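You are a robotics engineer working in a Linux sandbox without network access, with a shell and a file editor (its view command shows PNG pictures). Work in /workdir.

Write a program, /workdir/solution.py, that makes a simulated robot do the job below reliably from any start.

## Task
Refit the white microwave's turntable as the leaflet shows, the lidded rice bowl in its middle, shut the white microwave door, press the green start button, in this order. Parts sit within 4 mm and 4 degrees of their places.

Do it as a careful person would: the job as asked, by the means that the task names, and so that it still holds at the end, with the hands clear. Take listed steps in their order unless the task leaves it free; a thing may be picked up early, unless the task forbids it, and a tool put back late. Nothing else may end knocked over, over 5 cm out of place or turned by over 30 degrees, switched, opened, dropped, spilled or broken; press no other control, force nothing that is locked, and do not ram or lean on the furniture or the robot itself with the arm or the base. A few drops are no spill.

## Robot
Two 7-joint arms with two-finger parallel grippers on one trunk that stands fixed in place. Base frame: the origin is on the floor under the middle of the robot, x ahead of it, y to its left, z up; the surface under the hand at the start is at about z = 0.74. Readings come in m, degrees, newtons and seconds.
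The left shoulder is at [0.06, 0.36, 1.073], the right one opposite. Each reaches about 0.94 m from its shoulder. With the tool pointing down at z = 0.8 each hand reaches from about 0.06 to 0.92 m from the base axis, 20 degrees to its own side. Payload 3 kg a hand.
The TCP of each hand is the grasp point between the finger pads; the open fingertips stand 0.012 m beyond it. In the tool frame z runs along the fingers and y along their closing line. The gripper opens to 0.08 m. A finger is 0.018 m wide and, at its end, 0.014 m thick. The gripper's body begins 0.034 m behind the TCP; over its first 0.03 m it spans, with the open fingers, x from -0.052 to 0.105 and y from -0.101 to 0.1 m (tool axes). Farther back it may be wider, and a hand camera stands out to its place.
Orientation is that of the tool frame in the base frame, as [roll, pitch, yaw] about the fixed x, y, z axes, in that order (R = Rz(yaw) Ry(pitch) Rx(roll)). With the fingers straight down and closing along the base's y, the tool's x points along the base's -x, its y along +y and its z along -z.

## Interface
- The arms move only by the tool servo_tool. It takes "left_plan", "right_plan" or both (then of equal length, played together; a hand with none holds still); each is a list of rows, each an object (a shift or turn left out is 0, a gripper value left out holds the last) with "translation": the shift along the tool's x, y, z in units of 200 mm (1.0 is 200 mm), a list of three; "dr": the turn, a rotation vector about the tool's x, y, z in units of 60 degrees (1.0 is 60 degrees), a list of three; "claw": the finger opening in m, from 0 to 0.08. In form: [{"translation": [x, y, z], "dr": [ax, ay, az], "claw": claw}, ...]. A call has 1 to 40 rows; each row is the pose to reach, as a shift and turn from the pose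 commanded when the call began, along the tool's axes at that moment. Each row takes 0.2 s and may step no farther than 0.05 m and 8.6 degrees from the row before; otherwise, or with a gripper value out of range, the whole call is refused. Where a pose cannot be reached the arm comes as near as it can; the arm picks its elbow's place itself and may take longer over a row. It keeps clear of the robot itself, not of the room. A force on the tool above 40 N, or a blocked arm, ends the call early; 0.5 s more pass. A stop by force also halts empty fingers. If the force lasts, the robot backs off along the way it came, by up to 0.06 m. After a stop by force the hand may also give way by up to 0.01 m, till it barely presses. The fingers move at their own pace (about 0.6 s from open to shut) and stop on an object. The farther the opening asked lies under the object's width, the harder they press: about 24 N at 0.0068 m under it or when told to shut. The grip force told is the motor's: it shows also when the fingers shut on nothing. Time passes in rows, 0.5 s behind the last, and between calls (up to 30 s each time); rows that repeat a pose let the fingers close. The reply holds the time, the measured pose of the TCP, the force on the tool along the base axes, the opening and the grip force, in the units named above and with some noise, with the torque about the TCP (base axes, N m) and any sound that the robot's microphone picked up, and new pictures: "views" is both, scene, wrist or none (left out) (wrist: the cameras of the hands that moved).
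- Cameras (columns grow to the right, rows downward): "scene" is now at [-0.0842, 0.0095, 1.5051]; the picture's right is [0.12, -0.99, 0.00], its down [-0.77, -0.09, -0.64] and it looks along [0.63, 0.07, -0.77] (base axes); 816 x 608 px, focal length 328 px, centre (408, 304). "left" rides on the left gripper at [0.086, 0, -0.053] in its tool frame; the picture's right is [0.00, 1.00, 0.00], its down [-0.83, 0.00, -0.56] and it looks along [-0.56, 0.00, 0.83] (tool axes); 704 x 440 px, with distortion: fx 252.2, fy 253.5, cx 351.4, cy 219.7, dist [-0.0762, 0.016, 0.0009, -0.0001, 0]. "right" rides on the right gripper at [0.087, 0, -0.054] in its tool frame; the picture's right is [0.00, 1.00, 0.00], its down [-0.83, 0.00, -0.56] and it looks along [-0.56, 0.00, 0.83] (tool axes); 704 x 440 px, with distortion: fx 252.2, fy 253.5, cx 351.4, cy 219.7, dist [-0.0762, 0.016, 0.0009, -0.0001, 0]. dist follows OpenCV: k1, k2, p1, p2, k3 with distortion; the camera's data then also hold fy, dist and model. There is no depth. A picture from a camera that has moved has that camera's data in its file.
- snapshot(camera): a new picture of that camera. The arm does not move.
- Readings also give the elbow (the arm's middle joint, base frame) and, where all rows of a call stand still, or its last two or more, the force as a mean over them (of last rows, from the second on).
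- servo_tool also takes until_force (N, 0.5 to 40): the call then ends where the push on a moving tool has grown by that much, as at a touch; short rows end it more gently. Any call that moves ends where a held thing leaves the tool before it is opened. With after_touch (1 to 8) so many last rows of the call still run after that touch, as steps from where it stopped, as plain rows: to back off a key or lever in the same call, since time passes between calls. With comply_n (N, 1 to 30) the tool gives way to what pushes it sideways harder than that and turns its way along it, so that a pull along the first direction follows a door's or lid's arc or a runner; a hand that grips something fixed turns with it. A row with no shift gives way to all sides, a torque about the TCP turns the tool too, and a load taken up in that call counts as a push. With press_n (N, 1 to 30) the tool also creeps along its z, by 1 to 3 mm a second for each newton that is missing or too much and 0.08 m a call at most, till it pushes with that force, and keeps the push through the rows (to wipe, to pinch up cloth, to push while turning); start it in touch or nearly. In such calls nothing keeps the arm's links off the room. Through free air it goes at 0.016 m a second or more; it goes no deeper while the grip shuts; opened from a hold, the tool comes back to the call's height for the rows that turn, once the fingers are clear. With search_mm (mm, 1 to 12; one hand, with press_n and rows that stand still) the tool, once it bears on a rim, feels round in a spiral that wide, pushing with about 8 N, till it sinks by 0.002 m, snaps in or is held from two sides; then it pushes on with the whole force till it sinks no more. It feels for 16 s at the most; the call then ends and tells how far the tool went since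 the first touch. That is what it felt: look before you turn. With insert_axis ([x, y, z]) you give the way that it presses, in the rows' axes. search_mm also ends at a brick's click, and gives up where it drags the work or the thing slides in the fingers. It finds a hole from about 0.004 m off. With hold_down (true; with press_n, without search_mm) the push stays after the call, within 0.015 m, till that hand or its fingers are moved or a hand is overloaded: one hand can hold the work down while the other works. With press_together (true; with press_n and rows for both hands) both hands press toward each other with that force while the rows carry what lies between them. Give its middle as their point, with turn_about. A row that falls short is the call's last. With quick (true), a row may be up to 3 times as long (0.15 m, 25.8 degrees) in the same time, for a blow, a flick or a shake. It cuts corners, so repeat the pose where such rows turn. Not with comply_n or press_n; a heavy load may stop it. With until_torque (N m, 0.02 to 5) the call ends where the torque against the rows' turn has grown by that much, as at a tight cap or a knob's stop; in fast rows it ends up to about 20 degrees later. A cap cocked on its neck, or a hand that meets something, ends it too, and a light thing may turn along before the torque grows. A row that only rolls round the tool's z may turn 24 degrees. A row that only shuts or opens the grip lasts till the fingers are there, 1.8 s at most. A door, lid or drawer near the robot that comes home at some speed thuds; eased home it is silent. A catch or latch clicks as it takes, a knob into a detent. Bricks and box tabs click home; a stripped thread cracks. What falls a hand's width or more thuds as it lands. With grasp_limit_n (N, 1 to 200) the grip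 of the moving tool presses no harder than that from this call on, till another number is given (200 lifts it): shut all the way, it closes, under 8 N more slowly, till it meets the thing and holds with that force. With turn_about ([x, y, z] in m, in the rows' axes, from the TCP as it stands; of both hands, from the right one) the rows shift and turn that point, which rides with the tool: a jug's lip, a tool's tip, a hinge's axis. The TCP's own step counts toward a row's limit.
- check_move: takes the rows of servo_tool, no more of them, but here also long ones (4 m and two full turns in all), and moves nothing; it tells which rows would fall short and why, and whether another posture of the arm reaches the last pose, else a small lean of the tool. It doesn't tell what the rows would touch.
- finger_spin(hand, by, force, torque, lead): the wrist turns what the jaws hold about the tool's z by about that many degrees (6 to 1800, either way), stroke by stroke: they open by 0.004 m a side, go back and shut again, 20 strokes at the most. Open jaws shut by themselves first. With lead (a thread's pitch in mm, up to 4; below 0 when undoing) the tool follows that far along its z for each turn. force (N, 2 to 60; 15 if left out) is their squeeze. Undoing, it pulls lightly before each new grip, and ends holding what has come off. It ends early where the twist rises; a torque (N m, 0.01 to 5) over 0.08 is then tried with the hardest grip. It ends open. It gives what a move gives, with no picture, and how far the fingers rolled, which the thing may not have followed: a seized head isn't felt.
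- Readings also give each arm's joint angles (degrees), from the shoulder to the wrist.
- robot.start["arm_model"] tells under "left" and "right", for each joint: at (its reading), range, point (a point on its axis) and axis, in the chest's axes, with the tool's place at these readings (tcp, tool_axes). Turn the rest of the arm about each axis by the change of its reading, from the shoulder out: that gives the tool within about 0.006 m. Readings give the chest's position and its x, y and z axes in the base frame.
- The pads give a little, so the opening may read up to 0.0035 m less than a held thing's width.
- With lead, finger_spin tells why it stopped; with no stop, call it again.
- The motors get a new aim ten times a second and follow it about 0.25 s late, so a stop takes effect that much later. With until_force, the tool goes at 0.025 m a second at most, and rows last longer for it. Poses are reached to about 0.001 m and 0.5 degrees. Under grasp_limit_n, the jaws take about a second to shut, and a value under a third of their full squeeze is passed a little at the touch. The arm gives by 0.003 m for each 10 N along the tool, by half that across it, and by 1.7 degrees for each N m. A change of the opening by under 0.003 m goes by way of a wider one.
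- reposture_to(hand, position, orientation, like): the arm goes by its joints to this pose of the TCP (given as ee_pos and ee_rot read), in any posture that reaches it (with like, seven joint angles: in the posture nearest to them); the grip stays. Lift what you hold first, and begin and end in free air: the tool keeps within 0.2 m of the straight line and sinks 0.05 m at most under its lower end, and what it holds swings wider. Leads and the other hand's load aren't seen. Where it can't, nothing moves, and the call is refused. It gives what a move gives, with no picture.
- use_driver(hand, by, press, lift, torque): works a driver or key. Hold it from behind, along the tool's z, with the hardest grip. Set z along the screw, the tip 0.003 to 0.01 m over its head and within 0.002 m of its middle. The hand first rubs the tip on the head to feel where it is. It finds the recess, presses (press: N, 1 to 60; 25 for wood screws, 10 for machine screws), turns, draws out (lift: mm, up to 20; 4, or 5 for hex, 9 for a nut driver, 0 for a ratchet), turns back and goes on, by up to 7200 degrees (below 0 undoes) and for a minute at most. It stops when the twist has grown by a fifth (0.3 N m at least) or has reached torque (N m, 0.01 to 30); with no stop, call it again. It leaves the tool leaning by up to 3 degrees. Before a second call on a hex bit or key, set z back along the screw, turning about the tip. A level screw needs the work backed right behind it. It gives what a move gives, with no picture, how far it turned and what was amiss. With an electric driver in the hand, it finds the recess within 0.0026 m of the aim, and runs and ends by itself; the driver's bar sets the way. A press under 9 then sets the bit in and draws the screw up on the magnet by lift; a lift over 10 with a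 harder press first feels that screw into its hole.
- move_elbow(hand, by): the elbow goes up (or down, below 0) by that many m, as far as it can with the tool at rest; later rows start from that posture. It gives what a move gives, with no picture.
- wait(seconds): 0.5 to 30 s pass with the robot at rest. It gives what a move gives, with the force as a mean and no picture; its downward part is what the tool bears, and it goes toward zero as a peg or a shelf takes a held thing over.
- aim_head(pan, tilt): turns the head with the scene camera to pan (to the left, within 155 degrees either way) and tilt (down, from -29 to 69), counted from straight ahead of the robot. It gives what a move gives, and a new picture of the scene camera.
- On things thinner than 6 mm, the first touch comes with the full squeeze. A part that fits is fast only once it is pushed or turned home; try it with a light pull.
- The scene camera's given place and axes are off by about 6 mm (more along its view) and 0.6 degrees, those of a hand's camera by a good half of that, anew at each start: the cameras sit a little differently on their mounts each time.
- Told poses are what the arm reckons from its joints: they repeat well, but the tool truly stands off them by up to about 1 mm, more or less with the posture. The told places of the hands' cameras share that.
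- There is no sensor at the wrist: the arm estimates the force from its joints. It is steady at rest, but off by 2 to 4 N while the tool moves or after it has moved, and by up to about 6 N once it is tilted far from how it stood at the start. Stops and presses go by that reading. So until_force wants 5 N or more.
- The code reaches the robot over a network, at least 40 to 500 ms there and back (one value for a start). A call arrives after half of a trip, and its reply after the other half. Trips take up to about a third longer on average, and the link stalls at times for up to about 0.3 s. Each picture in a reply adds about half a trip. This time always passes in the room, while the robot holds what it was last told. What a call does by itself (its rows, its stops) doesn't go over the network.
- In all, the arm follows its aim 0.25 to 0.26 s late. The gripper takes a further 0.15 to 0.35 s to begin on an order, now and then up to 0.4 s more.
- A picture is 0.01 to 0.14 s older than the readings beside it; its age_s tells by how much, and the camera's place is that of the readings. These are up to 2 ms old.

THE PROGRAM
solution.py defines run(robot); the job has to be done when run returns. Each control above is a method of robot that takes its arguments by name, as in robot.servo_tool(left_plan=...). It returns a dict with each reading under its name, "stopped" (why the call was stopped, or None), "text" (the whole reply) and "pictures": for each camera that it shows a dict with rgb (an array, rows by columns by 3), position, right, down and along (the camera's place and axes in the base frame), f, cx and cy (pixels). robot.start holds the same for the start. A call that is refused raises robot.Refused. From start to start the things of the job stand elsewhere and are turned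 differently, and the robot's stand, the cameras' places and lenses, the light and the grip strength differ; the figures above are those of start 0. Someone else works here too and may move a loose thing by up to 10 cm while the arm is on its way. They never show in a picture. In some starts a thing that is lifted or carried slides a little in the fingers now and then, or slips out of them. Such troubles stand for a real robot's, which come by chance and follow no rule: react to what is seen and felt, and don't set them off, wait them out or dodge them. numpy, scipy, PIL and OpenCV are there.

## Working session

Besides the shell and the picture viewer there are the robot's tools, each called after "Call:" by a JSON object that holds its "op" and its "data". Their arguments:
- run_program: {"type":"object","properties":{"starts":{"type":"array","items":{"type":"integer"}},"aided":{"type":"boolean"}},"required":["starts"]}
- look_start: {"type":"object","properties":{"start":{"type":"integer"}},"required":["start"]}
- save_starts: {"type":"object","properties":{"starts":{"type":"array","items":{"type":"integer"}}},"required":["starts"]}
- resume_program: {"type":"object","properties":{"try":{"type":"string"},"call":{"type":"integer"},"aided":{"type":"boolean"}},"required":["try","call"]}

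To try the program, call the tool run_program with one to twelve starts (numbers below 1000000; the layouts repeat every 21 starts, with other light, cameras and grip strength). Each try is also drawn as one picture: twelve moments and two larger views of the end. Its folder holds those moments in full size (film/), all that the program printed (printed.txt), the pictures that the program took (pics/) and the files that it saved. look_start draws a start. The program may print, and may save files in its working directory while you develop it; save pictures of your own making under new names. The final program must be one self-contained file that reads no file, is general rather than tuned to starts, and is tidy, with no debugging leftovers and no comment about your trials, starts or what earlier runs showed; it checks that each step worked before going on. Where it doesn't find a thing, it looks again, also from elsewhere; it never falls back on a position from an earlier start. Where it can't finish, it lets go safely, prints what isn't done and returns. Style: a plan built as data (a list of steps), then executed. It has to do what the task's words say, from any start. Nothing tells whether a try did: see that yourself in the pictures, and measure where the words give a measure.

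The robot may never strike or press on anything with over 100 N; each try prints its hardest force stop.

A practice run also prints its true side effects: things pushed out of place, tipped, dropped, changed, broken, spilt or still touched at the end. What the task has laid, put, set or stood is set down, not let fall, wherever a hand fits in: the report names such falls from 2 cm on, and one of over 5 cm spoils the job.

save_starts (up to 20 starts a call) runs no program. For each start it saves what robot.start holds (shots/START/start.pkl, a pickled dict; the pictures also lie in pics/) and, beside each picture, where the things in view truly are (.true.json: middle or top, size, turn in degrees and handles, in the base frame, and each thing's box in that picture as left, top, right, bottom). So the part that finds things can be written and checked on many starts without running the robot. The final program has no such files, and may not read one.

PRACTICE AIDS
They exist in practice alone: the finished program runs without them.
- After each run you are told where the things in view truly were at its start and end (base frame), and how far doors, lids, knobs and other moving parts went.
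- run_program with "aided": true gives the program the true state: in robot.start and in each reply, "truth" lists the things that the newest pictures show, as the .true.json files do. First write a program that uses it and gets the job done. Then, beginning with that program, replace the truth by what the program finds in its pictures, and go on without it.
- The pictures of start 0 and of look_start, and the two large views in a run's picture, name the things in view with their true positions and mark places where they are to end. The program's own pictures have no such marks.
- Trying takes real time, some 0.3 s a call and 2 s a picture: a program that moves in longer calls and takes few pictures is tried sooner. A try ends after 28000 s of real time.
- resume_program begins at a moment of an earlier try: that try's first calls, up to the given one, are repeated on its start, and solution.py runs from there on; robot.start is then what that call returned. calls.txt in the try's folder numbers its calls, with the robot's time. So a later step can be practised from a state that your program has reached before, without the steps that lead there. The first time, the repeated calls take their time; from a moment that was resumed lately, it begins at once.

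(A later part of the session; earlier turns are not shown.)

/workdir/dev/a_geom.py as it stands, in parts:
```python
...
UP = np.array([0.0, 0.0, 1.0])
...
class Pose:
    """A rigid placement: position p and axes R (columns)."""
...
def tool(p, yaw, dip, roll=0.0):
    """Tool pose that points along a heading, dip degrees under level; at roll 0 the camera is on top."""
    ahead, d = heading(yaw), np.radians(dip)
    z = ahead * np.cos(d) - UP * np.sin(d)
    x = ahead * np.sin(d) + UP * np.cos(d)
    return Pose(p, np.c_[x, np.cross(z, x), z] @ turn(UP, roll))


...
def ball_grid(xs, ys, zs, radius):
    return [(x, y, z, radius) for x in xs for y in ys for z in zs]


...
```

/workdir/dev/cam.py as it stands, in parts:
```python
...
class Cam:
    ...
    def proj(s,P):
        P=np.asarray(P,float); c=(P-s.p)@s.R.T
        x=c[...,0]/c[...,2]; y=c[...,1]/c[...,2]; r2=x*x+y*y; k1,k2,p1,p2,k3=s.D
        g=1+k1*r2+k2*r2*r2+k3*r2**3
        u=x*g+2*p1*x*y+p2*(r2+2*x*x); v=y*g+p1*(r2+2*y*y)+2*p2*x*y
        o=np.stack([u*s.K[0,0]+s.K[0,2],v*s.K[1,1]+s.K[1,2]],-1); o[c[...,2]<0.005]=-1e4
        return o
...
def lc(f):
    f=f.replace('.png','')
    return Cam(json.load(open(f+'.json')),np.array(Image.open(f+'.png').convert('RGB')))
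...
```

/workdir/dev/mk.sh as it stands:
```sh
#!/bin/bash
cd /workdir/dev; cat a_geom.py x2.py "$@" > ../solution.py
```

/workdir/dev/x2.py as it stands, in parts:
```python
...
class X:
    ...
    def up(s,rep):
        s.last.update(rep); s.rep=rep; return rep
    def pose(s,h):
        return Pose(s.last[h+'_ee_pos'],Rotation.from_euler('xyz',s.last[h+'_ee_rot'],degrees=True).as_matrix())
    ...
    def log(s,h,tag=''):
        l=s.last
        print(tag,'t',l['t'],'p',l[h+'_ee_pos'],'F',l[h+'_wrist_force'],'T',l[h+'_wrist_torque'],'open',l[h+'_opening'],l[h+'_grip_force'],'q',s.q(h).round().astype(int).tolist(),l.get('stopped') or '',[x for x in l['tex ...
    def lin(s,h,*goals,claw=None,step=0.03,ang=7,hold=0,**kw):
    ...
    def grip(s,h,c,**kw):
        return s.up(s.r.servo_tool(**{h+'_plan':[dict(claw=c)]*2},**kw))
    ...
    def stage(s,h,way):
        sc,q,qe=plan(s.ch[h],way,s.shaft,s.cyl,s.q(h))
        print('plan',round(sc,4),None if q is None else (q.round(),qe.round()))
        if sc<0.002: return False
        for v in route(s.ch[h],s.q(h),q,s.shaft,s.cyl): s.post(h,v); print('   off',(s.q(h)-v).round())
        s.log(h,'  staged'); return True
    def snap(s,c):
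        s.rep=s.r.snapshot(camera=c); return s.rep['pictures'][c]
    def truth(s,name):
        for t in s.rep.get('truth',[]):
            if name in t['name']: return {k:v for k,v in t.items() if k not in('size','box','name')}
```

Call:
{"op": "run_program", "data": {"starts": [10], "aided": true}}

```text
start 10: the program ran to its end; ended at 36 s after 22 calls; force stops 0; side effects: vo plate is still touched; picture: runs/007_start10/film.png
truly, at the start (base frame, m): roller ring middle [0.491, 0.225, 0.747], turned -102.0 degrees; small glass turntable middle [0.579, -0.311, 0.784], turned -100.0 degrees; bowl of lemon rice middle [0.442, 0.026, 0.767], turned -90.0 degrees; splatter lid middle [0.508, -0.122, 0.758], turned -100.0 degrees; drive coupler middle [0.519, 0.241, 0.746], turned -78.0 degrees; white microwave door middle [0.402, 0.315, 0.89], turned to 90.0 degrees (shut 0.0, open 90.0); green start button middle [0.566, -0.085, 0.812], slid to -0.0 (shut 0.0, open 0.003); white microwave time dial middle [0.559, -0.063, 0.89], turned to 0.0 degrees (shut 0.0, open 300.0); red stop button middle [0.566, -0.041, 0.812], slid to -0.0 (shut 0.0, open 0.003); turntable leaflet middle [0.725, 0.103, 1.153], turned -90.0 degrees; drying stand middle [0.579, -0.311, 0.76], turned -100.0 degrees; turntable drive shaft middle [0.731, 0.16, 0.787], turned to 0.0 degrees (shut 0.0, open 90.0)
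truly, at the end (base frame, m): roller ring middle [0.491, 0.225, 0.747], turned -102.0 degrees; small glass turntable middle [0.577, -0.309, 0.822], turned -99.0 degrees; bowl of lemon rice middle [0.442, 0.026, 0.767], turned -90.0 degrees; splatter lid middle [0.508, -0.122, 0.758], turned -100.0 degrees; drive coupler middle [0.519, 0.241, 0.746], turned -78.0 degrees; white microwave door middle [0.402, 0.315, 0.89], turned to 90.0 degrees (shut 0.0, open 90.0); green start button middle [0.566, -0.085, 0.812], slid to -0.0 (shut 0.0, open 0.003); drying stand middle [0.579, -0.311, 0.76], turned -100.0 degrees; white microwave time dial middle [0.559, -0.063, 0.89], turned to 0.0 degrees (shut 0.0, open 300.0); red stop button middle [0.566, -0.041, 0.812], slid to -0.0 (shut 0.0, open 0.003)
truly, parts that move: white microwave door turns from 0 (shut) to 90 (open) degrees: 90 at the start, 90 to 90 on the way, 90 at the end; green start button slides from 0 (shut) to 3 (open) mm: -0 at the start, -0 to -0 on the way, -0 at the end; white microwave time dial turns from 0 (shut) to 300 (open) degrees: 0 at the start, 0 to 0 on the way, 0 at the end; red stop button slides from 0 (shut) to 3 (open) mm: -0 at the start, -0 to -0 on the way, -0 at the end; turntable drive shaft turns from 0 (shut) to 90 (open) degrees: 0 at the start, 0 to 0 on the way, 0 at the end
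 t 5.1 p [0.3499, -0.3301, 1.2999] F [0.6, 0.6, -1.8] T [-0.29, -0.05, 0.0] open 0.0802 0.1 q [16, -44, -6, 124, -4, 100, 11]  
plan 0.0231 (array([ 64.,  52.,   8.,  81., -84.,  59.,  34.]), array([ 63.,  63.,   6.,  72., -86.,  57.,  36.]))
   rrt 0
   off [-0.  0.  0. -0. -0.  0.  0.]
   off [ 1. -0. -2.  0.  1. -1. -0.]
  staged t 9.6 p [0.4385, -0.3112, 0.8629] F [-0.3, 0.7, -0.8] T [-0.13, 0.32, -0.24] open 0.0802 0.1 q [65, 52, 6, 81, -82, 59, 34]  
 t 11.3 p [0.4398, -0.3103, 0.803] F [-1.4, -1.5, -0.3] T [0.01, 0.21, -0.02] open 0.0251 0.0 q [66, 59, 5, 77, -84, 58, 37]  
 t 13.7 p [0.4648, -0.311, 0.7877] F [-2.2, -0.9, -1.4] T [-0.07, 0.04, -0.08] open 0.0251 0.0 q [65, 63, 4, 72, -85, 56, 36]  
 t 14.9 p [0.4647, -0.3111, 0.7879] F [-1.8, -0.6, -1.5] T [-0.06, -0.02, -0.12] open 0.0251 0.1 q [65, 63, 4, 72, -85, 56, 36]  
shut t 16.5 p [0.4649, -0.3111, 0.7882] F [-0.8, -2.1, 0.7] T [0.17, 0.08, -0.08] open 0.0046 27.3 q [64, 62, 4, 72, -84, 56, 35]  
{'centre': [0.579, -0.311, 0.784], 'yaw': -100.0, 'tilt': 0, 'foot_top_z': [0.773, 0.795]}
 t 18.8 p [0.4651, -0.3117, 0.7918] F [-1.4, -0.5, -3.6] T [0.04, 0.23, -0.28] open 0.0046 27.0 q [64, 62, 4, 72, -84, 56, 35]  
{'centre': [0.579, -0.311, 0.786], 'yaw': -100.0, 'tilt': 1, 'foot_top_z': [0.771, 0.8]}
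 t 21.0 p [0.4652, -0.3104, 0.7975] F [-1.4, -1.7, -6.5] T [0.18, 0.57, -0.16] open 0.0049 27.3 q [64, 61, 4, 73, -84, 56, 35]  
{'centre': [0.579, -0.308, 0.788], 'yaw': -99.0, 'tilt': 3, 'foot_top_z': [0.769, 0.808]}
 t 23.4 p [0.4644, -0.311, 0.8089] F [-2.0, 0.0, -5.2] T [-0.1, 0.6, -0.31] open 0.0065 27.1 q [65, 60, 4, 74, -85, 56, 36]  
{'centre': [0.578, -0.31, 0.793], 'yaw': -99.0, 'tilt': 6, 'foot_top_z': [0.765, 0.821]}
 t 26.2 p [0.4647, -0.3114, 0.8284] F [-0.7, -0.7, -6.0] T [-0.15, 0.78, -0.14] open 0.0076 27.1 q [64, 57, 4, 76, -83, 57, 34]  
{'centre': [0.577, -0.309, 0.803], 'yaw': -99.0, 'tilt': 11, 'foot_top_z': [0.765, 0.842]}
 t 29.1 p [0.4646, -0.311, 0.848] F [-2.2, -1.3, -7.7] T [0.06, 0.63, -0.24] open 0.0076 26.5 q [64, 55, 5, 77, -83, 57, 33]  
{'centre': [0.577, -0.309, 0.823], 'yaw': -99.0, 'tilt': 11, 'foot_top_z': [0.784, 0.861]}
 t 35.3 p [0.4647, -0.311, 0.8479] F [-1.7, -1.1, -7.1] T [0.1, 0.76, -0.22] open 0.0076 26.8 q [64, 55, 5, 77, -83, 57, 33]  
{'centre': [0.577, -0.309, 0.822], 'yaw': -99.0, 'tilt': 11, 'foot_top_z': [0.783, 0.861]}
```

```bash
cd /workdir/dev && cat > e4.py <<'EOF'
HAND_BALLS=np.vstack([HAND_BALLS,ball_grid((0,),(-.047,.047),(0.002,-.02),.011)])
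SH=np.array([0.731,0.16,0.782]); PL=np.array([0.638,-0.291,0.784]); BO=np.array([0.442,0.026,0.767]); LI=np.array([0.544,-0.112,0.758]); CP=np.array([0.533,0.124,0.746])
CYL=[(PL,.123,.795),(BO,.061,.795),(LI,.064,.776)]
def camat(c,yaw,dip,roll):
    T=tool((0,0,0),yaw,dip,roll); return Pose(np.array(c)-T.R@[.087,0,-.054],T.R)
S=tool((.36,-.17,1.08),0,90,180)
V=camat((.36,.06,1.075),-90,34,180)
def run(robot):
    x=X(robot); x.shaft=SH; x.cyl=CYL; h='right'
    x.lin('left',Pose((0.35,0.3,1.2),x.pose('left').R))
    x.lin('right',S)
    x.stage('left',[V+[0,.12,.03],V]); x.lin('left',V); x.log('left')
    x.lin(h,S+[.04,0,-.06]); x.snap('left'); print('hand',x.pose(h).p,x.pose(h).R)
    x.lin('left',V+[0,.12,.03])
    g=tool(LI+[0,0,.013],0,55,0)
    x.stage(h,[g+[-.06,0,.1],g+[-.03,0,.03],g]); x.lin(h,g+[-.03,0,.03],claw=.05); x.snap(h); x.lin(h,g,until_force=8); x.grip(h,0); x.log(h,'lid'); x.snap(h)
    x.lin(h,g+[0,0,.003],g+[-.06,0,.003],g+[-.08,0,.1]); x.log(h)
    S2=tool((.40,-.13,1.09),0,55); x.lin(h,S2); x.log(h); x.lin('left',V+[.04,-.02,0]); x.snap('left'); print(x.truth('lid'))
    x.lin(h,S2+UP*.04); x.snap('left'); print(x.truth('lid'))
    x.lin('left',V+[0,.22,.08]); x.lin(h,g+[-.08,0,.1],g+[-.06,0,.003],g+[0,0,.003],g); x.grip(h,.04); x.lin(h,g+[-.03,0,.03],g+[-.06,0,.1])
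    g=tool(BO+[0,-.057,.021],90,72,90)
    x.stage(h,[g+UP*.1,g-0 if 0 else g]); x.lin(h,g+g.R[:,2]*-.03,claw=.03); x.lin(h,g,until_force=8); x.up(robot.wait(seconds=.5)); x.log(h); x.grip(h,0); x.log(h,'bowl')
    x.lin(h,g+UP*.03,step=.01,hold=3); x.log(h); x.snap(h); print(x.truth('bowl'))
    x.lin(h,Pose((.40,-.17,1.085),g.R),step=.02); x.log(h); x.lin('left',V+[.04,0,0]); x.snap('left'); print(x.truth('bowl'))
EOF
./mk.sh e4.py
```

```text
(no output)
```

Call:
{"op": "run_program", "data": {"starts": [1], "aided": true}}

```text
start 1: the program ran to its end; ended at 52 s after 31 calls; force stops 3, the hardest at 53 N; side effects: none; picture: runs/008_start1/film.png
truly, at the start (base frame, m): roller ring middle [0.495, 0.232, 0.747], turned -84.0 degrees; small glass turntable middle [0.638, -0.291, 0.784], turned -93.0 degrees; bowl of lemon rice middle [0.442, 0.026, 0.767], turned -90.0 degrees; splatter lid middle [0.544, -0.112, 0.758], turned -93.0 degrees; drive coupler middle [0.533, 0.124, 0.746], turned -86.0 degrees; white microwave door middle [0.402, 0.315, 0.89], turned to 90.0 degrees (shut 0.0, open 90.0); green start button middle [0.566, -0.085, 0.812], slid to -0.0 (shut 0.0, open 0.003); turntable leaflet middle [0.766, 0.098, 1.153], turned -93.0 degrees; white microwave time dial middle [0.559, -0.063, 0.89], turned to 0.0 degrees (shut 0.0, open 300.0); red stop button middle [0.566, -0.041, 0.812], slid to -0.0 (shut 0.0, open 0.003); drying stand middle [0.638, -0.291, 0.76], turned -93.0 degrees
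truly, at the end (base frame, m): roller ring middle [0.495, 0.232, 0.747], turned -84.0 degrees; small glass turntable middle [0.638, -0.291, 0.784], turned -93.0 degrees; bowl of lemon rice middle [0.437, 0.021, 0.767], turned -65.0 degrees; splatter lid middle [0.545, -0.112, 0.758], turned -93.0 degrees; drive coupler middle [0.533, 0.124, 0.746], turned -86.0 degrees; white microwave door middle [0.402, 0.315, 0.89], turned to 90.0 degrees (shut 0.0, open 90.0); green start button middle [0.566, -0.085, 0.812], slid to -0.0 (shut 0.0, open 0.003); red stop button middle [0.566, -0.041, 0.812], slid to -0.0 (shut 0.0, open 0.003); drying stand middle [0.638, -0.291, 0.76], turned -93.0 degrees; turntable leaflet middle [0.766, 0.098, 1.153], turned -93.0 degrees
truly, parts that move: white microwave door turns from 0 (shut) to 90 (open) degrees: 90 at the start, 90 to 90 on the way, 90 at the end; green start button slides from 0 (shut) to 3 (open) mm: -0 at the start, -0 to -0 on the way, -0 at the end; white microwave time dial turns from 0 (shut) to 300 (open) degrees: 0 at the start, 0 to 0 on the way, 0 at the end; red stop button slides from 0 (shut) to 3 (open) mm: -0 at the start, -0 to -0 on the way, -0 at the end
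plan 0.0389 (array([  16.,  -41.,    9.,  156.,   70.,   61., -102.]), array([  21.,  -25.,   23.,  147.,   84.,   45., -104.]))
   rrt 0
   off [ 1.  0. -1. -0. -1. -1.  0.]
  staged t 8.8 p [0.3602, 0.0867, 1.1467] F [-2.9, -0.2, -0.6] T [-0.2, 0.01, 0.18] open 0.0799 0.1 q [17, -41, 8, 156, 69, 60, -101]  
 t 10.5 p [0.3596, -0.034, 1.1178] F [-1.5, -1.7, -1.8] T [-0.24, 0.05, 0.13] open 0.0799 0.1 q [24, -25, 21, 147, 84, 43, -104]  
hand [ 0.3999 -0.1704  1.02  ] [[-1.      0.     -0.0017]
 [ 0.      1.      0.    ]
 [ 0.0017  0.     -1.    ]]
plan -0.033 (array([  16.,   10.,   11.,  142., -104.,   17.,  -54.]), array([  14.,   32.,   11.,  126., -120.,   21.,  -42.]))
lid t 23.3 p [0.5176, -0.1115, 0.7989] F [-1.9, 0.6, 2.5] T [-0.03, -0.07, -0.15] open 0.0 15.5 q [79, 42, -41, 119, 165, -3, 67]  
 t 24.9 p [0.5268, -0.1098, 0.7946] F [-3.8, -0.7, 2.0] T [0.03, -0.2, -0.04] open 0.0 15.8 q [90, 50, -49, 121, 166, 3, 75] stopped in row 3 (right hand): the force on the tool passed its limit at 53 N (the readings are from after the stop); the commanded pose is now the measured one 
 t 28.0 p [0.4225, -0.1289, 1.0538] F [-0.1, -0.7, 1.8] T [-0.01, 0.08, -0.2] open 0.0 0.1 q [155, 15, -114, 129, 163, -33, 57]  
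{'centre': [0.544, -0.112, 0.758], 'yaw': -93.0, 'tilt': 0, 'foot_top_z': [0.74, 0.776]}
{'centre': [0.544, -0.112, 0.758], 'yaw': -93.0, 'tilt': 0, 'foot_top_z': [0.74, 0.776]}
plan -0.013 (array([  92.,   14.,  -50.,  140.,   54.,   29., -184.]), array([  81.,   31.,  -37.,  134.,   80.,   30., -205.]))
 t 44.6 p [0.4517, -0.0556, 0.8318] F [0.7, -1.6, 0.0] T [0.1, 0.01, -0.05] open 0.03 0.0 q [13, 32, 29, 114, 155, -23, 58]  
bowl t 46.1 p [0.4519, -0.0555, 0.8317] F [0.4, -1.7, -0.1] T [0.11, -0.03, -0.05] open 0.0 16.4 q [13, 32, 29, 114, 155, -23, 59]  
 t 47.2 p [0.4515, -0.0545, 0.8322] F [-0.2, -1.9, -0.7] T [0.11, -0.12, -0.02] open 0.0 16.5 q [13, 32, 30, 114, 155, -24, 58] stopped in row 2 (right hand): the arm was blocked (forearm on something outside); the commanded pose is now the measured one 
{'centre': [0.437, 0.021, 0.767], 'yaw': -65.0, 'tilt': 0, 'foot_top_z': [0.74, 0.795]}
 t 49.6 p [0.4321, -0.0975, 0.9268] F [0.9, 0.0, 1.0] T [0.03, 0.25, -0.02] open 0.0 16.6 q [-15, 23, 54, 120, 164, -33, 47]  
{'centre': [0.437, 0.021, 0.767], 'yaw': -65.0, 'tilt': 0, 'foot_top_z': [0.74, 0.795]}
```

```bash
cd /workdir/dev && sed -i 's/if sc<0.002: return False/assert sc>0.002/' x2.py && cat > e5.py <<'EOF'
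def run(robot):
    x=X(robot)
    x.lin('left',Pose((0.33,0.25,1.2),x.pose('left').R),claw=0,hold=5)
    x.lin('right',Pose((0.33,-0.2,1.15),x.pose('right').R),claw=0,hold=5)
    x.up(robot.wait(seconds=1))
    print('GRIP',x.last['left_grip_force'],x.last['right_grip_force'])
    x.up(robot.servo_tool(left_plan=[dict(claw=.08)]*3,right_plan=[dict(claw=.08)]*3,views='both'))
EOF
./mk.sh e5.py; cat > t2.py <<'EOF'
from cam import *
import glob
c=lc(sorted(glob.glob('/workdir/runs/008_start1/pics/*_left.png'))[1])
xs=np.arange(-.07,.13,.0002); zs=np.arange(-.14,.02,.0002)
P=np.stack(np.broadcast_arrays(.4-xs[None],-.1704,1.02-zs[:,None]),-1); uv=c.proj(P).astype(np.float32)
im=cv2.remap(c.rgb,uv[...,0],uv[...,1],cv2.INTER_CUBIC); im[::50,::5]=(255,0,0); im[::5,::50]=(255,0,0)
Image.fromarray(im).save('../pics/m2.png'); print(c.p)
EOF
python3 t2.py
```

```text
[0.36   0.0591 1.0754]
```

Call:
{"op": "run_program", "data": {"starts": [2,3,4,5,11,12,14,15,16,17,18,20], "aided": true}}

```text
start 2: the program ran to its end; ended at 10 s after 4 calls; force stops 0; side effects: none; picture: runs/009_start2/film.png
truly, at the start (base frame, m): roller ring middle [0.539, 0.183, 0.747], turned -85.0 degrees; small glass turntable middle [0.673, -0.325, 0.784], turned -84.0 degrees; bowl of lemon rice middle [0.492, -0.024, 0.767], turned -90.0 degrees; splatter lid middle [0.553, -0.163, 0.758], turned -84.0 degrees; drive coupler middle [0.559, 0.186, 0.746], turned -98.0 degrees; white microwave door middle [0.452, 0.265, 0.89], turned to 90.0 degrees (shut 0.0, open 90.0); green start button middle [0.616, -0.135, 0.812], slid to -0.0 (shut 0.0, open 0.003); white microwave time dial middle [0.609, -0.113, 0.89], turned to 0.0 degrees (shut 0.0, open 300.0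); red stop button middle [0.616, -0.091, 0.812], slid to -0.0 (shut 0.0, open 0.003); turntable leaflet middle [0.792, 0.049, 1.153], turned -91.0 degrees; drying stand middle [0.673, -0.325, 0.76], turned -84.0 degrees
truly, at the end (base frame, m): roller ring middle [0.539, 0.183, 0.747], turned -85.0 degrees; small glass turntable middle [0.673, -0.325, 0.784], turned -84.0 degrees; bowl of lemon rice middle [0.492, -0.024, 0.767], turned -90.0 degrees; splatter lid middle [0.553, -0.163, 0.758], turned -84.0 degrees; drive coupler middle [0.559, 0.186, 0.746], turned -98.0 degrees; white microwave door middle [0.452, 0.265, 0.89], turned to 90.0 degrees (shut 0.0, open 90.0); green start button middle [0.616, -0.135, 0.812], slid to -0.0 (shut 0.0, open 0.003); white microwave time dial middle [0.609, -0.113, 0.89], turned to 0.0 degrees (shut 0.0, open 300.0)
truly, parts that move: white microwave door turns from 0 (shut) to 90 (open) degrees: 90 at the start, 90 to 90 on the way, 90 at the end; green start button slides from 0 (shut) to 3 (open) mm: -0 at the start, -0 to -0 on the way, -0 at the end; white microwave time dial turns from 0 (shut) to 300 (open) degrees: 0 at the start, 0 to 0 on the way, 0 at the end; red stop button slides from 0 (shut) to 3 (open) mm: -0 at the start, -0 to -0 on the way, -0 at the end
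GRIP 28.1 28.3

start 3: the program ran to its end; ended at 13 s after 4 calls; force stops 0; side effects: none; picture: runs/009_start3/film.png
truly, at the start (base frame, m): roller ring middle [0.524, 0.179, 0.747], turned -78.0 degrees; small glass turntable middle [0.67, -0.351, 0.784], turned -97.0 degrees; bowl of lemon rice middle [0.492, -0.024, 0.767], turned -90.0 degrees; splatter lid middle [0.589, -0.165, 0.758], turned -97.0 degrees; drive coupler middle [0.613, 0.028, 0.746], turned -92.0 degrees; white microwave door middle [0.452, 0.265, 0.89], turned to 90.0 degrees (shut 0.0, open 90.0); green start button middle [0.616, -0.135, 0.812], slid to -0.0 (shut 0.0, open 0.003); white microwave time dial middle [0.609, -0.113, 0.89], turned to 0.0 degrees (shut 0.0, open 300.0); turntable leaflet middle [0.767, 0.055, 1.153], turned -90.0 degrees; red stop button middle [0.616, -0.091, 0.812], slid to -0.0 (shut 0.0, open 0.003); drying stand middle [0.67, -0.351, 0.76], turned -97.0 degrees
truly, at the end (base frame, m): roller ring middle [0.524, 0.179, 0.747], turned -78.0 degrees; small glass turntable middle [0.67, -0.351, 0.784], turned -97.0 degrees; bowl of lemon rice middle [0.492, -0.024, 0.767], turned -90.0 degrees; splatter lid middle [0.589, -0.165, 0.758], turned -97.0 degrees; drive coupler middle [0.613, 0.028, 0.746], turned -92.0 degrees; white microwave door middle [0.452, 0.265, 0.89], turned to 90.0 degrees (shut 0.0, open 90.0); green start button middle [0.616, -0.135, 0.812], slid to -0.0 (shut 0.0, open 0.003); white microwave time dial middle [0.609, -0.113, 0.89], turned to 0.0 degrees (shut 0.0, open 300.0)
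truly, parts that move: white microwave door turns from 0 (shut) to 90 (open) degrees: 90 at the start, 90 to 90 on the way, 90 at the end; green start button slides from 0 (shut) to 3 (open) mm: -0 at the start, -0 to -0 on the way, -0 at the end; white microwave time dial turns from 0 (shut) to 300 (open) degrees: 0 at the start, 0 to 0 on the way, 0 at the end; red stop button slides from 0 (shut) to 3 (open) mm: -0 at the start, -0 to -0 on the way, -0 at the end
GRIP 34.7 34.7

start 4: the program ran to its end; ended at 10 s after 4 calls; force stops 0; side effects: none; picture: runs/009_start4/film.png
truly, at the start (base frame, m): roller ring middle [0.552, 0.161, 0.747], turned -84.0 degrees; small glass turntable middle [0.658, -0.345, 0.784], turned -93.0 degrees; bowl of lemon rice middle [0.492, -0.024, 0.767], turned -90.0 degrees; splatter lid middle [0.564, -0.166, 0.758], turned -93.0 degrees; drive coupler middle [0.602, 0.0, 0.746], turned -73.0 degrees; white microwave door middle [0.452, 0.265, 0.89], turned to 90.0 degrees (shut 0.0, open 90.0); green start button middle [0.616, -0.135, 0.812], slid to -0.0 (shut 0.0, open 0.003); white microwave time dial middle [0.609, -0.113, 0.89], turned to 0.0 degrees (shut 0.0, open 300.0); turntable leaflet middle [0.769, 0.049, 1.153], turned -92.0 degrees; red stop button middle [0.616, -0.091, 0.812], slid to -0.0 (shut 0.0, open 0.003); drying stand middle [0.658, -0.345, 0.76], turned -93.0 degrees
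truly, at the end (base frame, m): roller ring middle [0.552, 0.161, 0.747], turned -84.0 degrees; small glass turntable middle [0.658, -0.345, 0.784], turned -93.0 degrees; bowl of lemon rice middle [0.492, -0.024, 0.767], turned -90.0 degrees; splatter lid middle [0.564, -0.166, 0.758], turned -93.0 degrees; drive coupler middle [0.602, 0.0, 0.746], turned -73.0 degrees; white microwave door middle [0.452, 0.265, 0.89], turned to 90.0 degrees (shut 0.0, open 90.0); green start button middle [0.616, -0.135, 0.812], slid to -0.0 (shut 0.0, open 0.003); white microwave time dial middle [0.609, -0.113, 0.89], turned to 0.0 degrees (shut 0.0, open 300.0)
truly, parts that move: white microwave door turns from 0 (shut) to 90 (open) degrees: 90 at the start, 90 to 90 on the way, 90 at the end; green start button slides from 0 (shut) to 3 (open) mm: -0 at the start, -0 to -0 on the way, -0 at the end; white microwave time dial turns from 0 (shut) to 300 (open) degrees: 0 at the start, 0 to 0 on the way, 0 at the end; red stop button slides from 0 (shut) to 3 (open) mm: -0 at the start, -0 to -0 on the way, -0 at the end
GRIP 25.1 25.1

start 5: the program ran to its end; ended at 11 s after 4 calls; force stops 0; side effects: none; picture: runs/009_start5/film.png
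truly, at the start (base frame, m): roller ring middle [0.574, 0.146, 0.747], turned 60.0 degrees; small glass turntable middle [0.637, -0.397, 0.784], turned -98.0 degrees; bowl of lemon rice middle [0.525, -0.058, 0.767], turned -83.0 degrees; splatter lid middle [0.558, -0.211, 0.758], turned -98.0 degrees; drive coupler middle [0.442, -0.212, 0.746], turned -107.0 degrees; white microwave door middle [0.452, 0.215, 0.89], turned to 90.0 degrees (shut 0.0, open 90.0); green start button middle [0.616, -0.185, 0.812], slid to -0.0 (shut 0.0, open 0.003); turntable leaflet middle [0.767, 0.005, 1.153], turned -90.0 degrees; white microwave time dial middle [0.609, -0.163, 0.89], turned to 0.0 degrees (shut 0.0, open 300.0); red stop button middle [0.616, -0.141, 0.812], slid to -0.0 (shut 0.0, open 0.003); drying stand middle [0.637, -0.397, 0.76], turned -98.0 degrees
truly, at the end (base frame, m): roller ring middle [0.574, 0.146, 0.747], turned 60.0 degrees; small glass turntable middle [0.637, -0.397, 0.784], turned -98.0 degrees; bowl of lemon rice middle [0.525, -0.058, 0.767], turned -83.0 degrees; splatter lid middle [0.558, -0.211, 0.758], turned -98.0 degrees; drive coupler middle [0.442, -0.212, 0.746], turned -107.0 degrees; white microwave door middle [0.452, 0.215, 0.89], turned to 90.0 degrees (shut 0.0, open 90.0); green start button middle [0.616, -0.185, 0.812], slid to -0.0 (shut 0.0, open 0.003); white microwave time dial middle [0.609, -0.163, 0.89], turned to 0.0 degrees (shut 0.0, open 300.0); red stop button middle [0.616, -0.141, 0.812], slid to -0.0 (shut 0.0, open 0.003)
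truly, parts that move: white microwave door turns from 0 (shut) to 90 (open) degrees: 90 at the start, 90 to 90 on the way, 90 at the end; green start button slides from 0 (shut) to 3 (open) mm: -0 at the start, -0 to -0 on the way, -0 at the end; white microwave time dial turns from 0 (shut) to 300 (open) degrees: 0 at the start, 0 to 0 on the way, 0 at the end; red stop button slides from 0 (shut) to 3 (open) mm: -0 at the start, -0 to -0 on the way, -0 at the end
GRIP 18.5 19.1

start 11: the program ran to its end; ended at 11 s after 4 calls; force stops 0; side effects: none; picture: runs/009_start11/film.png
truly, at the start (base frame, m): roller ring middle [0.526, 0.022, 0.747], turned -92.0 degrees; small glass turntable middle [0.674, -0.477, 0.784], turned -84.0 degrees; bowl of lemon rice middle [0.492, -0.174, 0.767], turned -90.0 degrees; splatter lid middle [0.552, -0.315, 0.758], turned -84.0 degrees; drive coupler middle [0.598, -0.125, 0.746], turned -71.0 degrees; white microwave door middle [0.452, 0.115, 0.89], turned to 90.0 degrees (shut 0.0, open 90.0); green start button middle [0.616, -0.285, 0.812], slid to -0.0 (shut 0.0, open 0.003); white microwave time dial middle [0.609, -0.263, 0.89], turned to 0.0 degrees (shut 0.0, open 300.0); turntable leaflet middle [0.784, -0.106, 1.153], turned -92.0 degrees; red stop button middle [0.616, -0.241, 0.812], slid to -0.0 (shut 0.0, open 0.003); drying stand middle [0.674, -0.477, 0.76], turned -84.0 degrees
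truly, at the end (base frame, m): roller ring middle [0.526, 0.022, 0.747], turned -92.0 degrees; small glass turntable middle [0.674, -0.477, 0.784], turned -84.0 degrees; bowl of lemon rice middle [0.492, -0.174, 0.767], turned -90.0 degrees; splatter lid middle [0.552, -0.315, 0.758], turned -84.0 degrees; drive coupler middle [0.598, -0.125, 0.746], turned -71.0 degrees; white microwave door middle [0.452, 0.115, 0.89], turned to 90.0 degrees (shut 0.0, open 90.0); green start button middle [0.616, -0.285, 0.812], slid to -0.0 (shut 0.0, open 0.003); white microwave time dial middle [0.609, -0.263, 0.89], turned to 0.0 degrees (shut 0.0, open 300.0); red stop button middle [0.616, -0.241, 0.812], slid to -0.0 (shut 0.0, open 0.003)
truly, parts that move: white microwave door turns from 0 (shut) to 90 (open) degrees: 90 at the start, 90 to 90 on the way, 90 at the end; green start button slides from 0 (shut) to 3 (open) mm: -0 at the start, -0 to -0 on the way, -0 at the end; white microwave time dial turns from 0 (shut) to 300 (open) degrees: 0 at the start, 0 to 0 on the way, 0 at the end; red stop button slides from 0 (shut) to 3 (open) mm: -0 at the start, -0 to -0 on the way, -0 at the end
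GRIP 28.4 29.2

start 12: the program ran to its end; ended at 10 s after 4 calls; force stops 0; side effects: none; picture: runs/009_start12/film.png
truly, at the start (base frame, m): roller ring middle [0.453, 0.176, 0.747], turned -94.0 degrees; small glass turntable middle [0.542, -0.359, 0.784], turned -93.0 degrees; bowl of lemon rice middle [0.401, -0.029, 0.767], turned -85.0 degrees; splatter lid middle [0.449, -0.179, 0.758], turned -93.0 degrees; drive coupler middle [0.509, 0.066, 0.746], turned -100.0 degrees; white microwave door middle [0.352, 0.265, 0.89], turned to 90.0 degrees (shut 0.0, open 90.0); green start button middle [0.516, -0.135, 0.812], slid to -0.0 (shut 0.0, open 0.003); white microwave time dial middle [0.509, -0.113, 0.89], turned to 0.0 degrees (shut 0.0, open 300.0); turntable leaflet middle [0.667, 0.055, 1.153], turned -90.0 degrees; red stop button middle [0.516, -0.091, 0.812], slid to -0.0 (shut 0.0, open 0.003); drying stand middle [0.542, -0.359, 0.76], turned -93.0 degrees; turntable drive shaft middle [0.681, 0.11, 0.787], turned to 0.0 degrees (shut 0.0, open 90.0)
truly, at the end (base frame, m): roller ring middle [0.453, 0.176, 0.747], turned -94.0 degrees; small glass turntable middle [0.542, -0.359, 0.784], turned -93.0 degrees; bowl of lemon rice middle [0.401, -0.029, 0.767], turned -85.0 degrees; splatter lid middle [0.449, -0.179, 0.758], turned -93.0 degrees; drive coupler middle [0.509, 0.066, 0.746], turned -100.0 degrees; white microwave door middle [0.352, 0.265, 0.89], turned to 90.0 degrees (shut 0.0, open 90.0); green start button middle [0.516, -0.135, 0.812], slid to -0.0 (shut 0.0, open 0.003); white microwave time dial middle [0.509, -0.113, 0.89], turned to 0.0 degrees (shut 0.0, open 300.0); turntable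 leaflet middle [0.667, 0.055, 1.153], turned -90.0 degrees; red stop button middle [0.516, -0.091, 0.812], slid to -0.0 (shut 0.0, open 0.003)
truly, parts that move: white microwave door turns from 0 (shut) to 90 (open) degrees: 90 at the start, 90 to 90 on the way, 90 at the end; green start button slides from 0 (shut) to 3 (open) mm: -0 at the start, -0 to -0 on the way, -0 at the end; white microwave time dial turns from 0 (shut) to 300 (open) degrees: 0 at the start, 0 to 0 on the way, 0 at the end; red stop button slides from 0 (shut) to 3 (open) mm: -0 at the start, -0 to -0 on the way, -0 at the end; turntable drive shaft turns from 0 (shut) to 90 (open) degrees: 0 at the start, 0 to 0 on the way, 0 at the end
GRIP 17.6 19.2

start 14: the program ran to its end; ended at 12 s after 4 calls; force stops 0; side effects: none; picture: runs/009_start14/film.png
truly, at the start (base frame, m): roller ring middle [0.575, 0.019, 0.747], turned -89.0 degrees; small glass turntable middle [0.666, -0.492, 0.784], turned -88.0 degrees; bowl of lemon rice middle [0.492, -0.174, 0.767], turned -90.0 degrees; splatter lid middle [0.558, -0.32, 0.758], turned -88.0 degrees; drive coupler middle [0.418, -0.067, 0.746], turned 90.0 degrees; white microwave door middle [0.452, 0.115, 0.89], turned to 90.0 degrees (shut 0.0, open 90.0); green start button middle [0.616, -0.285, 0.812], slid to -0.0 (shut 0.0, open 0.003); white microwave time dial middle [0.609, -0.263, 0.89], turned to 0.0 degrees (shut 0.0, open 300.0); red stop button middle [0.616, -0.241, 0.812], slid to -0.0 (shut 0.0, open 0.003); turntable leaflet middle [0.805, -0.1, 1.153], turned -88.0 degrees; drying stand middle [0.666, -0.492, 0.76], turned -88.0 degrees
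truly, at the end (base frame, m): roller ring middle [0.575, 0.019, 0.747], turned -89.0 degrees; small glass turntable middle [0.666, -0.492, 0.784], turned -88.0 degrees; bowl of lemon rice middle [0.492, -0.174, 0.767], turned -90.0 degrees; splatter lid middle [0.558, -0.32, 0.758], turned -88.0 degrees; drive coupler middle [0.418, -0.067, 0.746], turned 90.0 degrees; white microwave door middle [0.452, 0.115, 0.89], turned to 90.0 degrees (shut 0.0, open 90.0); green start button middle [0.616, -0.285, 0.812], slid to -0.0 (shut 0.0, open 0.003); white microwave time dial middle [0.609, -0.263, 0.89], turned to 0.0 degrees (shut 0.0, open 300.0); red stop button middle [0.616, -0.241, 0.812], slid to -0.0 (shut 0.0, open 0.003)
truly, parts that move: white microwave door turns from 0 (shut) to 90 (open) degrees: 90 at the start, 90 to 90 on the way, 90 at the end; green start button slides from 0 (shut) to 3 (open) mm: -0 at the start, -0 to -0 on the way, -0 at the end; white microwave time dial turns from 0 (shut) to 300 (open) degrees: 0 at the start, 0 to 0 on the way, 0 at the end; red stop button slides from 0 (shut) to 3 (open) mm: -0 at the start, -0 to -0 on the way, -0 at the end
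GRIP 26.2 26.6

start 15: the program ran to its end; ended at 10 s after 4 calls; force stops 0; side effects: none; picture: runs/009_start15/film.png
truly, at the start (base frame, m): roller ring middle [0.434, 0.135, 0.747], turned -90.0 degrees; small glass turntable middle [0.645, -0.331, 0.784], turned -76.0 degrees; bowl of lemon rice middle [0.407, -0.028, 0.767], turned -94.0 degrees; splatter lid middle [0.502, -0.188, 0.758], turned -76.0 degrees; drive coupler middle [0.456, 0.109, 0.746], turned -64.0 degrees; white microwave door middle [0.352, 0.265, 0.89], turned to 90.0 degrees (shut 0.0, open 90.0); green start button middle [0.516, -0.135, 0.812], slid to -0.0 (shut 0.0, open 0.003); white microwave time dial middle [0.509, -0.113, 0.89], turned to 0.0 degrees (shut 0.0, open 300.0); red stop button middle [0.516, -0.091, 0.812], slid to -0.0 (shut 0.0, open 0.003); turntable leaflet middle [0.672, 0.049, 1.153], turned -89.0 degrees; turntable drive shaft middle [0.681, 0.11, 0.787], turned to 0.0 degrees (shut 0.0, open 90.0); drying stand middle [0.645, -0.331, 0.76], turned -76.0 degrees
truly, at the end (base frame, m): roller ring middle [0.434, 0.135, 0.747], turned -90.0 degrees; small glass turntable middle [0.645, -0.331, 0.784], turned -76.0 degrees; bowl of lemon rice middle [0.407, -0.028, 0.767], turned -94.0 degrees; splatter lid middle [0.502, -0.188, 0.758], turned -76.0 degrees; drive coupler middle [0.456, 0.109, 0.746], turned -64.0 degrees; white microwave door middle [0.352, 0.264, 0.89], turned to 89.8 degrees (shut 0.0, open 90.0); green start button middle [0.516, -0.135, 0.812], slid to -0.0 (shut 0.0, open 0.003); white microwave time dial middle [0.509, -0.113, 0.89], turned to 0.0 degrees (shut 0.0, open 300.0); red stop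 button middle [0.516, -0.091, 0.812], slid to -0.0 (shut 0.0, open 0.003); turntable leaflet middle [0.672, 0.049, 1.153], turned -89.0 degrees
truly, parts that move: white microwave door turns from 0 (shut) to 90 (open) degrees: 90 at the start, 89.8 to 90 on the way, 89.8 at the end; green start button slides from 0 (shut) to 3 (open) mm: -0 at the start, -0 to -0 on the way, -0 at the end; white microwave time dial turns from 0 (shut) to 300 (open) degrees: 0 at the start, 0 to 0 on the way, 0 at the end; red stop button slides from 0 (shut) to 3 (open) mm: -0 at the start, -0 to -0 on the way, -0 at the end; turntable drive shaft turns from 0 (shut) to 90 (open) degrees: 0 at the start, 0 to 0 on the way, 0 at the end
GRIP 30.4 28.4

start 16: the program ran to its end; ended at 10 s after 4 calls; force stops 0; side effects: none; picture: runs/009_start16/film.png
truly, at the start (base frame, m): roller ring middle [0.539, 0.079, 0.747], turned -76.0 degrees; small glass turntable middle [0.672, -0.444, 0.784], turned -95.0 degrees; bowl of lemon rice middle [0.492, -0.124, 0.767], turned -90.0 degrees; splatter lid middle [0.583, -0.262, 0.758], turned -95.0 degrees; drive coupler middle [0.562, 0.094, 0.746], turned -54.0 degrees; white microwave door middle [0.452, 0.165, 0.89], turned to 90.0 degrees (shut 0.0, open 90.0); green start button middle [0.616, -0.235, 0.812], slid to -0.0 (shut 0.0, open 0.003); white microwave time dial middle [0.609, -0.213, 0.89], turned to 0.0 degrees (shut 0.0, open 300.0); turntable leaflet middle [0.785, -0.054, 1.153], turned -92.0 degrees; red stop button middle [0.616, -0.191, 0.812], slid to -0.0 (shut 0.0, open 0.003); drying stand middle [0.672, -0.444, 0.76], turned -95.0 degrees
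truly, at the end (base frame, m): roller ring middle [0.539, 0.079, 0.747], turned -76.0 degrees; small glass turntable middle [0.672, -0.444, 0.784], turned -95.0 degrees; bowl of lemon rice middle [0.492, -0.124, 0.767], turned -90.0 degrees; splatter lid middle [0.583, -0.262, 0.758], turned -95.0 degrees; drive coupler middle [0.562, 0.094, 0.746], turned -54.0 degrees; white microwave door middle [0.452, 0.165, 0.89], turned to 90.0 degrees (shut 0.0, open 90.0); green start button middle [0.616, -0.235, 0.812], slid to -0.0 (shut 0.0, open 0.003); white microwave time dial middle [0.609, -0.213, 0.89], turned to 0.0 degrees (shut 0.0, open 300.0); red stop button middle [0.616, -0.191, 0.812], slid to -0.0 (shut 0.0, open 0.003)
truly, parts that move: white microwave door turns from 0 (shut) to 90 (open) degrees: 90 at the start, 90 to 90 on the way, 90 at the end; green start button slides from 0 (shut) to 3 (open) mm: -0 at the start, -0 to -0 on the way, -0 at the end; white microwave time dial turns from 0 (shut) to 300 (open) degrees: 0 at the start, 0 to 0 on the way, 0 at the end; red stop button slides from 0 (shut) to 3 (open) mm: -0 at the start, -0 to -0 on the way, -0 at the end
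GRIP 19.9 20.4

start 17: the program ran to its end; ended at 10 s after 4 calls; force stops 0; side effects: none; picture: runs/009_start17/film.png
truly, at the start (base frame, m): roller ring middle [0.528, 0.063, 0.747], turned -81.0 degrees; small glass turntable middle [0.699, -0.46, 0.784], turned -94.0 degrees; bowl of lemon rice middle [0.492, -0.124, 0.767], turned -90.0 degrees; splatter lid middle [0.61, -0.278, 0.758], turned -94.0 degrees; drive coupler middle [0.492, 0.045, 0.746], turned -89.0 degrees; white microwave door middle [0.452, 0.165, 0.89], turned to 90.0 degrees (shut 0.0, open 90.0); green start button middle [0.616, -0.235, 0.812], slid to -0.0 (shut 0.0, open 0.003); white microwave time dial middle [0.609, -0.213, 0.89], turned to 0.0 degrees (shut 0.0, open 300.0); turntable leaflet middle [0.785, -0.055, 1.153], turned -87.0 degrees; red stop button middle [0.616, -0.191, 0.812], slid to -0.0 (shut 0.0, open 0.003); drying stand middle [0.699, -0.46, 0.76], turned -94.0 degrees
truly, at the end (base frame, m): roller ring middle [0.528, 0.063, 0.747], turned -81.0 degrees; small glass turntable middle [0.699, -0.46, 0.784], turned -94.0 degrees; bowl of lemon rice middle [0.492, -0.124, 0.767], turned -90.0 degrees; splatter lid middle [0.61, -0.278, 0.758], turned -94.0 degrees; drive coupler middle [0.492, 0.045, 0.746], turned -89.0 degrees; white microwave door middle [0.452, 0.165, 0.89], turned to 90.0 degrees (shut 0.0, open 90.0); green start button middle [0.616, -0.235, 0.812], slid to -0.0 (shut 0.0, open 0.003); white microwave time dial middle [0.609, -0.213, 0.89], turned to 0.0 degrees (shut 0.0, open 300.0); red stop button middle [0.616, -0.191, 0.812], slid to -0.0 (shut 0.0, open 0.003)
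truly, parts that move: white microwave door turns from 0 (shut) to 90 (open) degrees: 90 at the start, 90 to 90 on the way, 90 at the end; green start button slides from 0 (shut) to 3 (open) mm: -0 at the start, -0 to -0 on the way, -0 at the end; white microwave time dial turns from 0 (shut) to 300 (open) degrees: 0 at the start, 0 to 0 on the way, 0 at the end; red stop button slides from 0 (shut) to 3 (open) mm: -0 at the start, -0 to -0 on the way, -0 at the end
GRIP 16.3 16.5

start 18: the program ran to its end; ended at 11 s after 4 calls; force stops 0; side effects: none; picture: runs/009_start18/film.png
truly, at the start (base frame, m): roller ring middle [0.553, 0.176, 0.747], turned -83.0 degrees; small glass turntable middle [0.718, -0.327, 0.784], turned -83.0 degrees; bowl of lemon rice middle [0.492, -0.024, 0.767], turned -90.0 degrees; splatter lid middle [0.594, -0.167, 0.758], turned -83.0 degrees; drive coupler middle [0.638, 0.011, 0.746], turned -73.0 degrees; white microwave door middle [0.452, 0.265, 0.89], turned to 90.0 degrees (shut 0.0, open 90.0); green start button middle [0.616, -0.135, 0.812], slid to -0.0 (shut 0.0, open 0.003); white microwave time dial middle [0.609, -0.113, 0.89], turned to 0.0 degrees (shut 0.0, open 300.0); red stop button middle [0.616, -0.091, 0.812], slid to -0.0 (shut 0.0, open 0.003); turntable leaflet middle [0.767, 0.055, 1.153], turned -90.0 degrees; drying stand middle [0.718, -0.327, 0.76], turned -83.0 degrees
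truly, at the end (base frame, m): roller ring middle [0.553, 0.176, 0.747], turned -83.0 degrees; small glass turntable middle [0.718, -0.327, 0.784], turned -83.0 degrees; bowl of lemon rice middle [0.492, -0.024, 0.767], turned -90.0 degrees; splatter lid middle [0.594, -0.167, 0.758], turned -83.0 degrees; drive coupler middle [0.638, 0.011, 0.746], turned -73.0 degrees; white microwave door middle [0.452, 0.265, 0.89], turned to 90.0 degrees (shut 0.0, open 90.0); green start button middle [0.616, -0.135, 0.812], slid to -0.0 (shut 0.0, open 0.003); white microwave time dial middle [0.609, -0.113, 0.89], turned to 0.0 degrees (shut 0.0, open 300.0)
truly, parts that move: white microwave door turns from 0 (shut) to 90 (open) degrees: 90 at the start, 90 to 90 on the way, 90 at the end; green start button slides from 0 (shut) to 3 (open) mm: -0 at the start, -0 to -0 on the way, -0 at the end; white microwave time dial turns from 0 (shut) to 300 (open) degrees: 0 at the start, 0 to 0 on the way, 0 at the end; red stop button slides from 0 (shut) to 3 (open) mm: -0 at the start, -0 to -0 on the way, -0 at the end
GRIP 16.8 16.9

start 20: the program ran to its end; ended at 10 s after 4 calls; force stops 0; side effects: none; picture: runs/009_start20/film.png
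truly, at the start (base frame, m): roller ring middle [0.474, 0.176, 0.747], turned 135.0 degrees; small glass turntable middle [0.577, -0.351, 0.784], turned -90.0 degrees; bowl of lemon rice middle [0.37, -0.033, 0.767], turned -92.0 degrees; splatter lid middle [0.473, -0.177, 0.758], turned -90.0 degrees; drive coupler middle [0.506, -0.049, 0.746], turned -94.0 degrees; white microwave door middle [0.352, 0.265, 0.89], turned to 90.0 degrees (shut 0.0, open 90.0); green start button middle [0.516, -0.135, 0.812], slid to -0.0 (shut 0.0, open 0.003); turntable leaflet middle [0.673, 0.045, 1.153], turned -92.0 degrees; white microwave time dial middle [0.509, -0.113, 0.89], turned to 0.0 degrees (shut 0.0, open 300.0); drying stand middle [0.577, -0.351, 0.76], turned -90.0 degrees; red stop button middle [0.516, -0.091, 0.812], slid to -0.0 (shut 0.0, open 0.003)
truly, at the end (base frame, m): roller ring middle [0.474, 0.176, 0.747], turned 135.0 degrees; small glass turntable middle [0.577, -0.351, 0.784], turned -90.0 degrees; bowl of lemon rice middle [0.37, -0.033, 0.767], turned -92.0 degrees; splatter lid middle [0.473, -0.177, 0.758], turned -90.0 degrees; drive coupler middle [0.506, -0.049, 0.746], turned -94.0 degrees; white microwave door middle [0.352, 0.265, 0.89], turned to 90.0 degrees (shut 0.0, open 90.0); green start button middle [0.516, -0.135, 0.812], slid to -0.0 (shut 0.0, open 0.003); white microwave time dial middle [0.509, -0.113, 0.89], turned to 0.0 degrees (shut 0.0, open 300.0); red stop button middle [0.516, -0.091, 0.812], slid to -0.0 (shut 0.0, open 0.003); turntable leaflet middle [0.673, 0.045, 1.153], turned -92.0 degrees
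truly, parts that move: white microwave door turns from 0 (shut) to 90 (open) degrees: 90 at the start, 90 to 90 on the way, 90 at the end; green start button slides from 0 (shut) to 3 (open) mm: -0 at the start, -0 to -0 on the way, -0 at the end; white microwave time dial turns from 0 (shut) to 300 (open) degrees: 0 at the start, 0 to 0 on the way, 0 at the end; red stop button slides from 0 (shut) to 3 (open) mm: -0 at the start, -0 to -0 on the way, -0 at the end
GRIP 24.7 25.5
```

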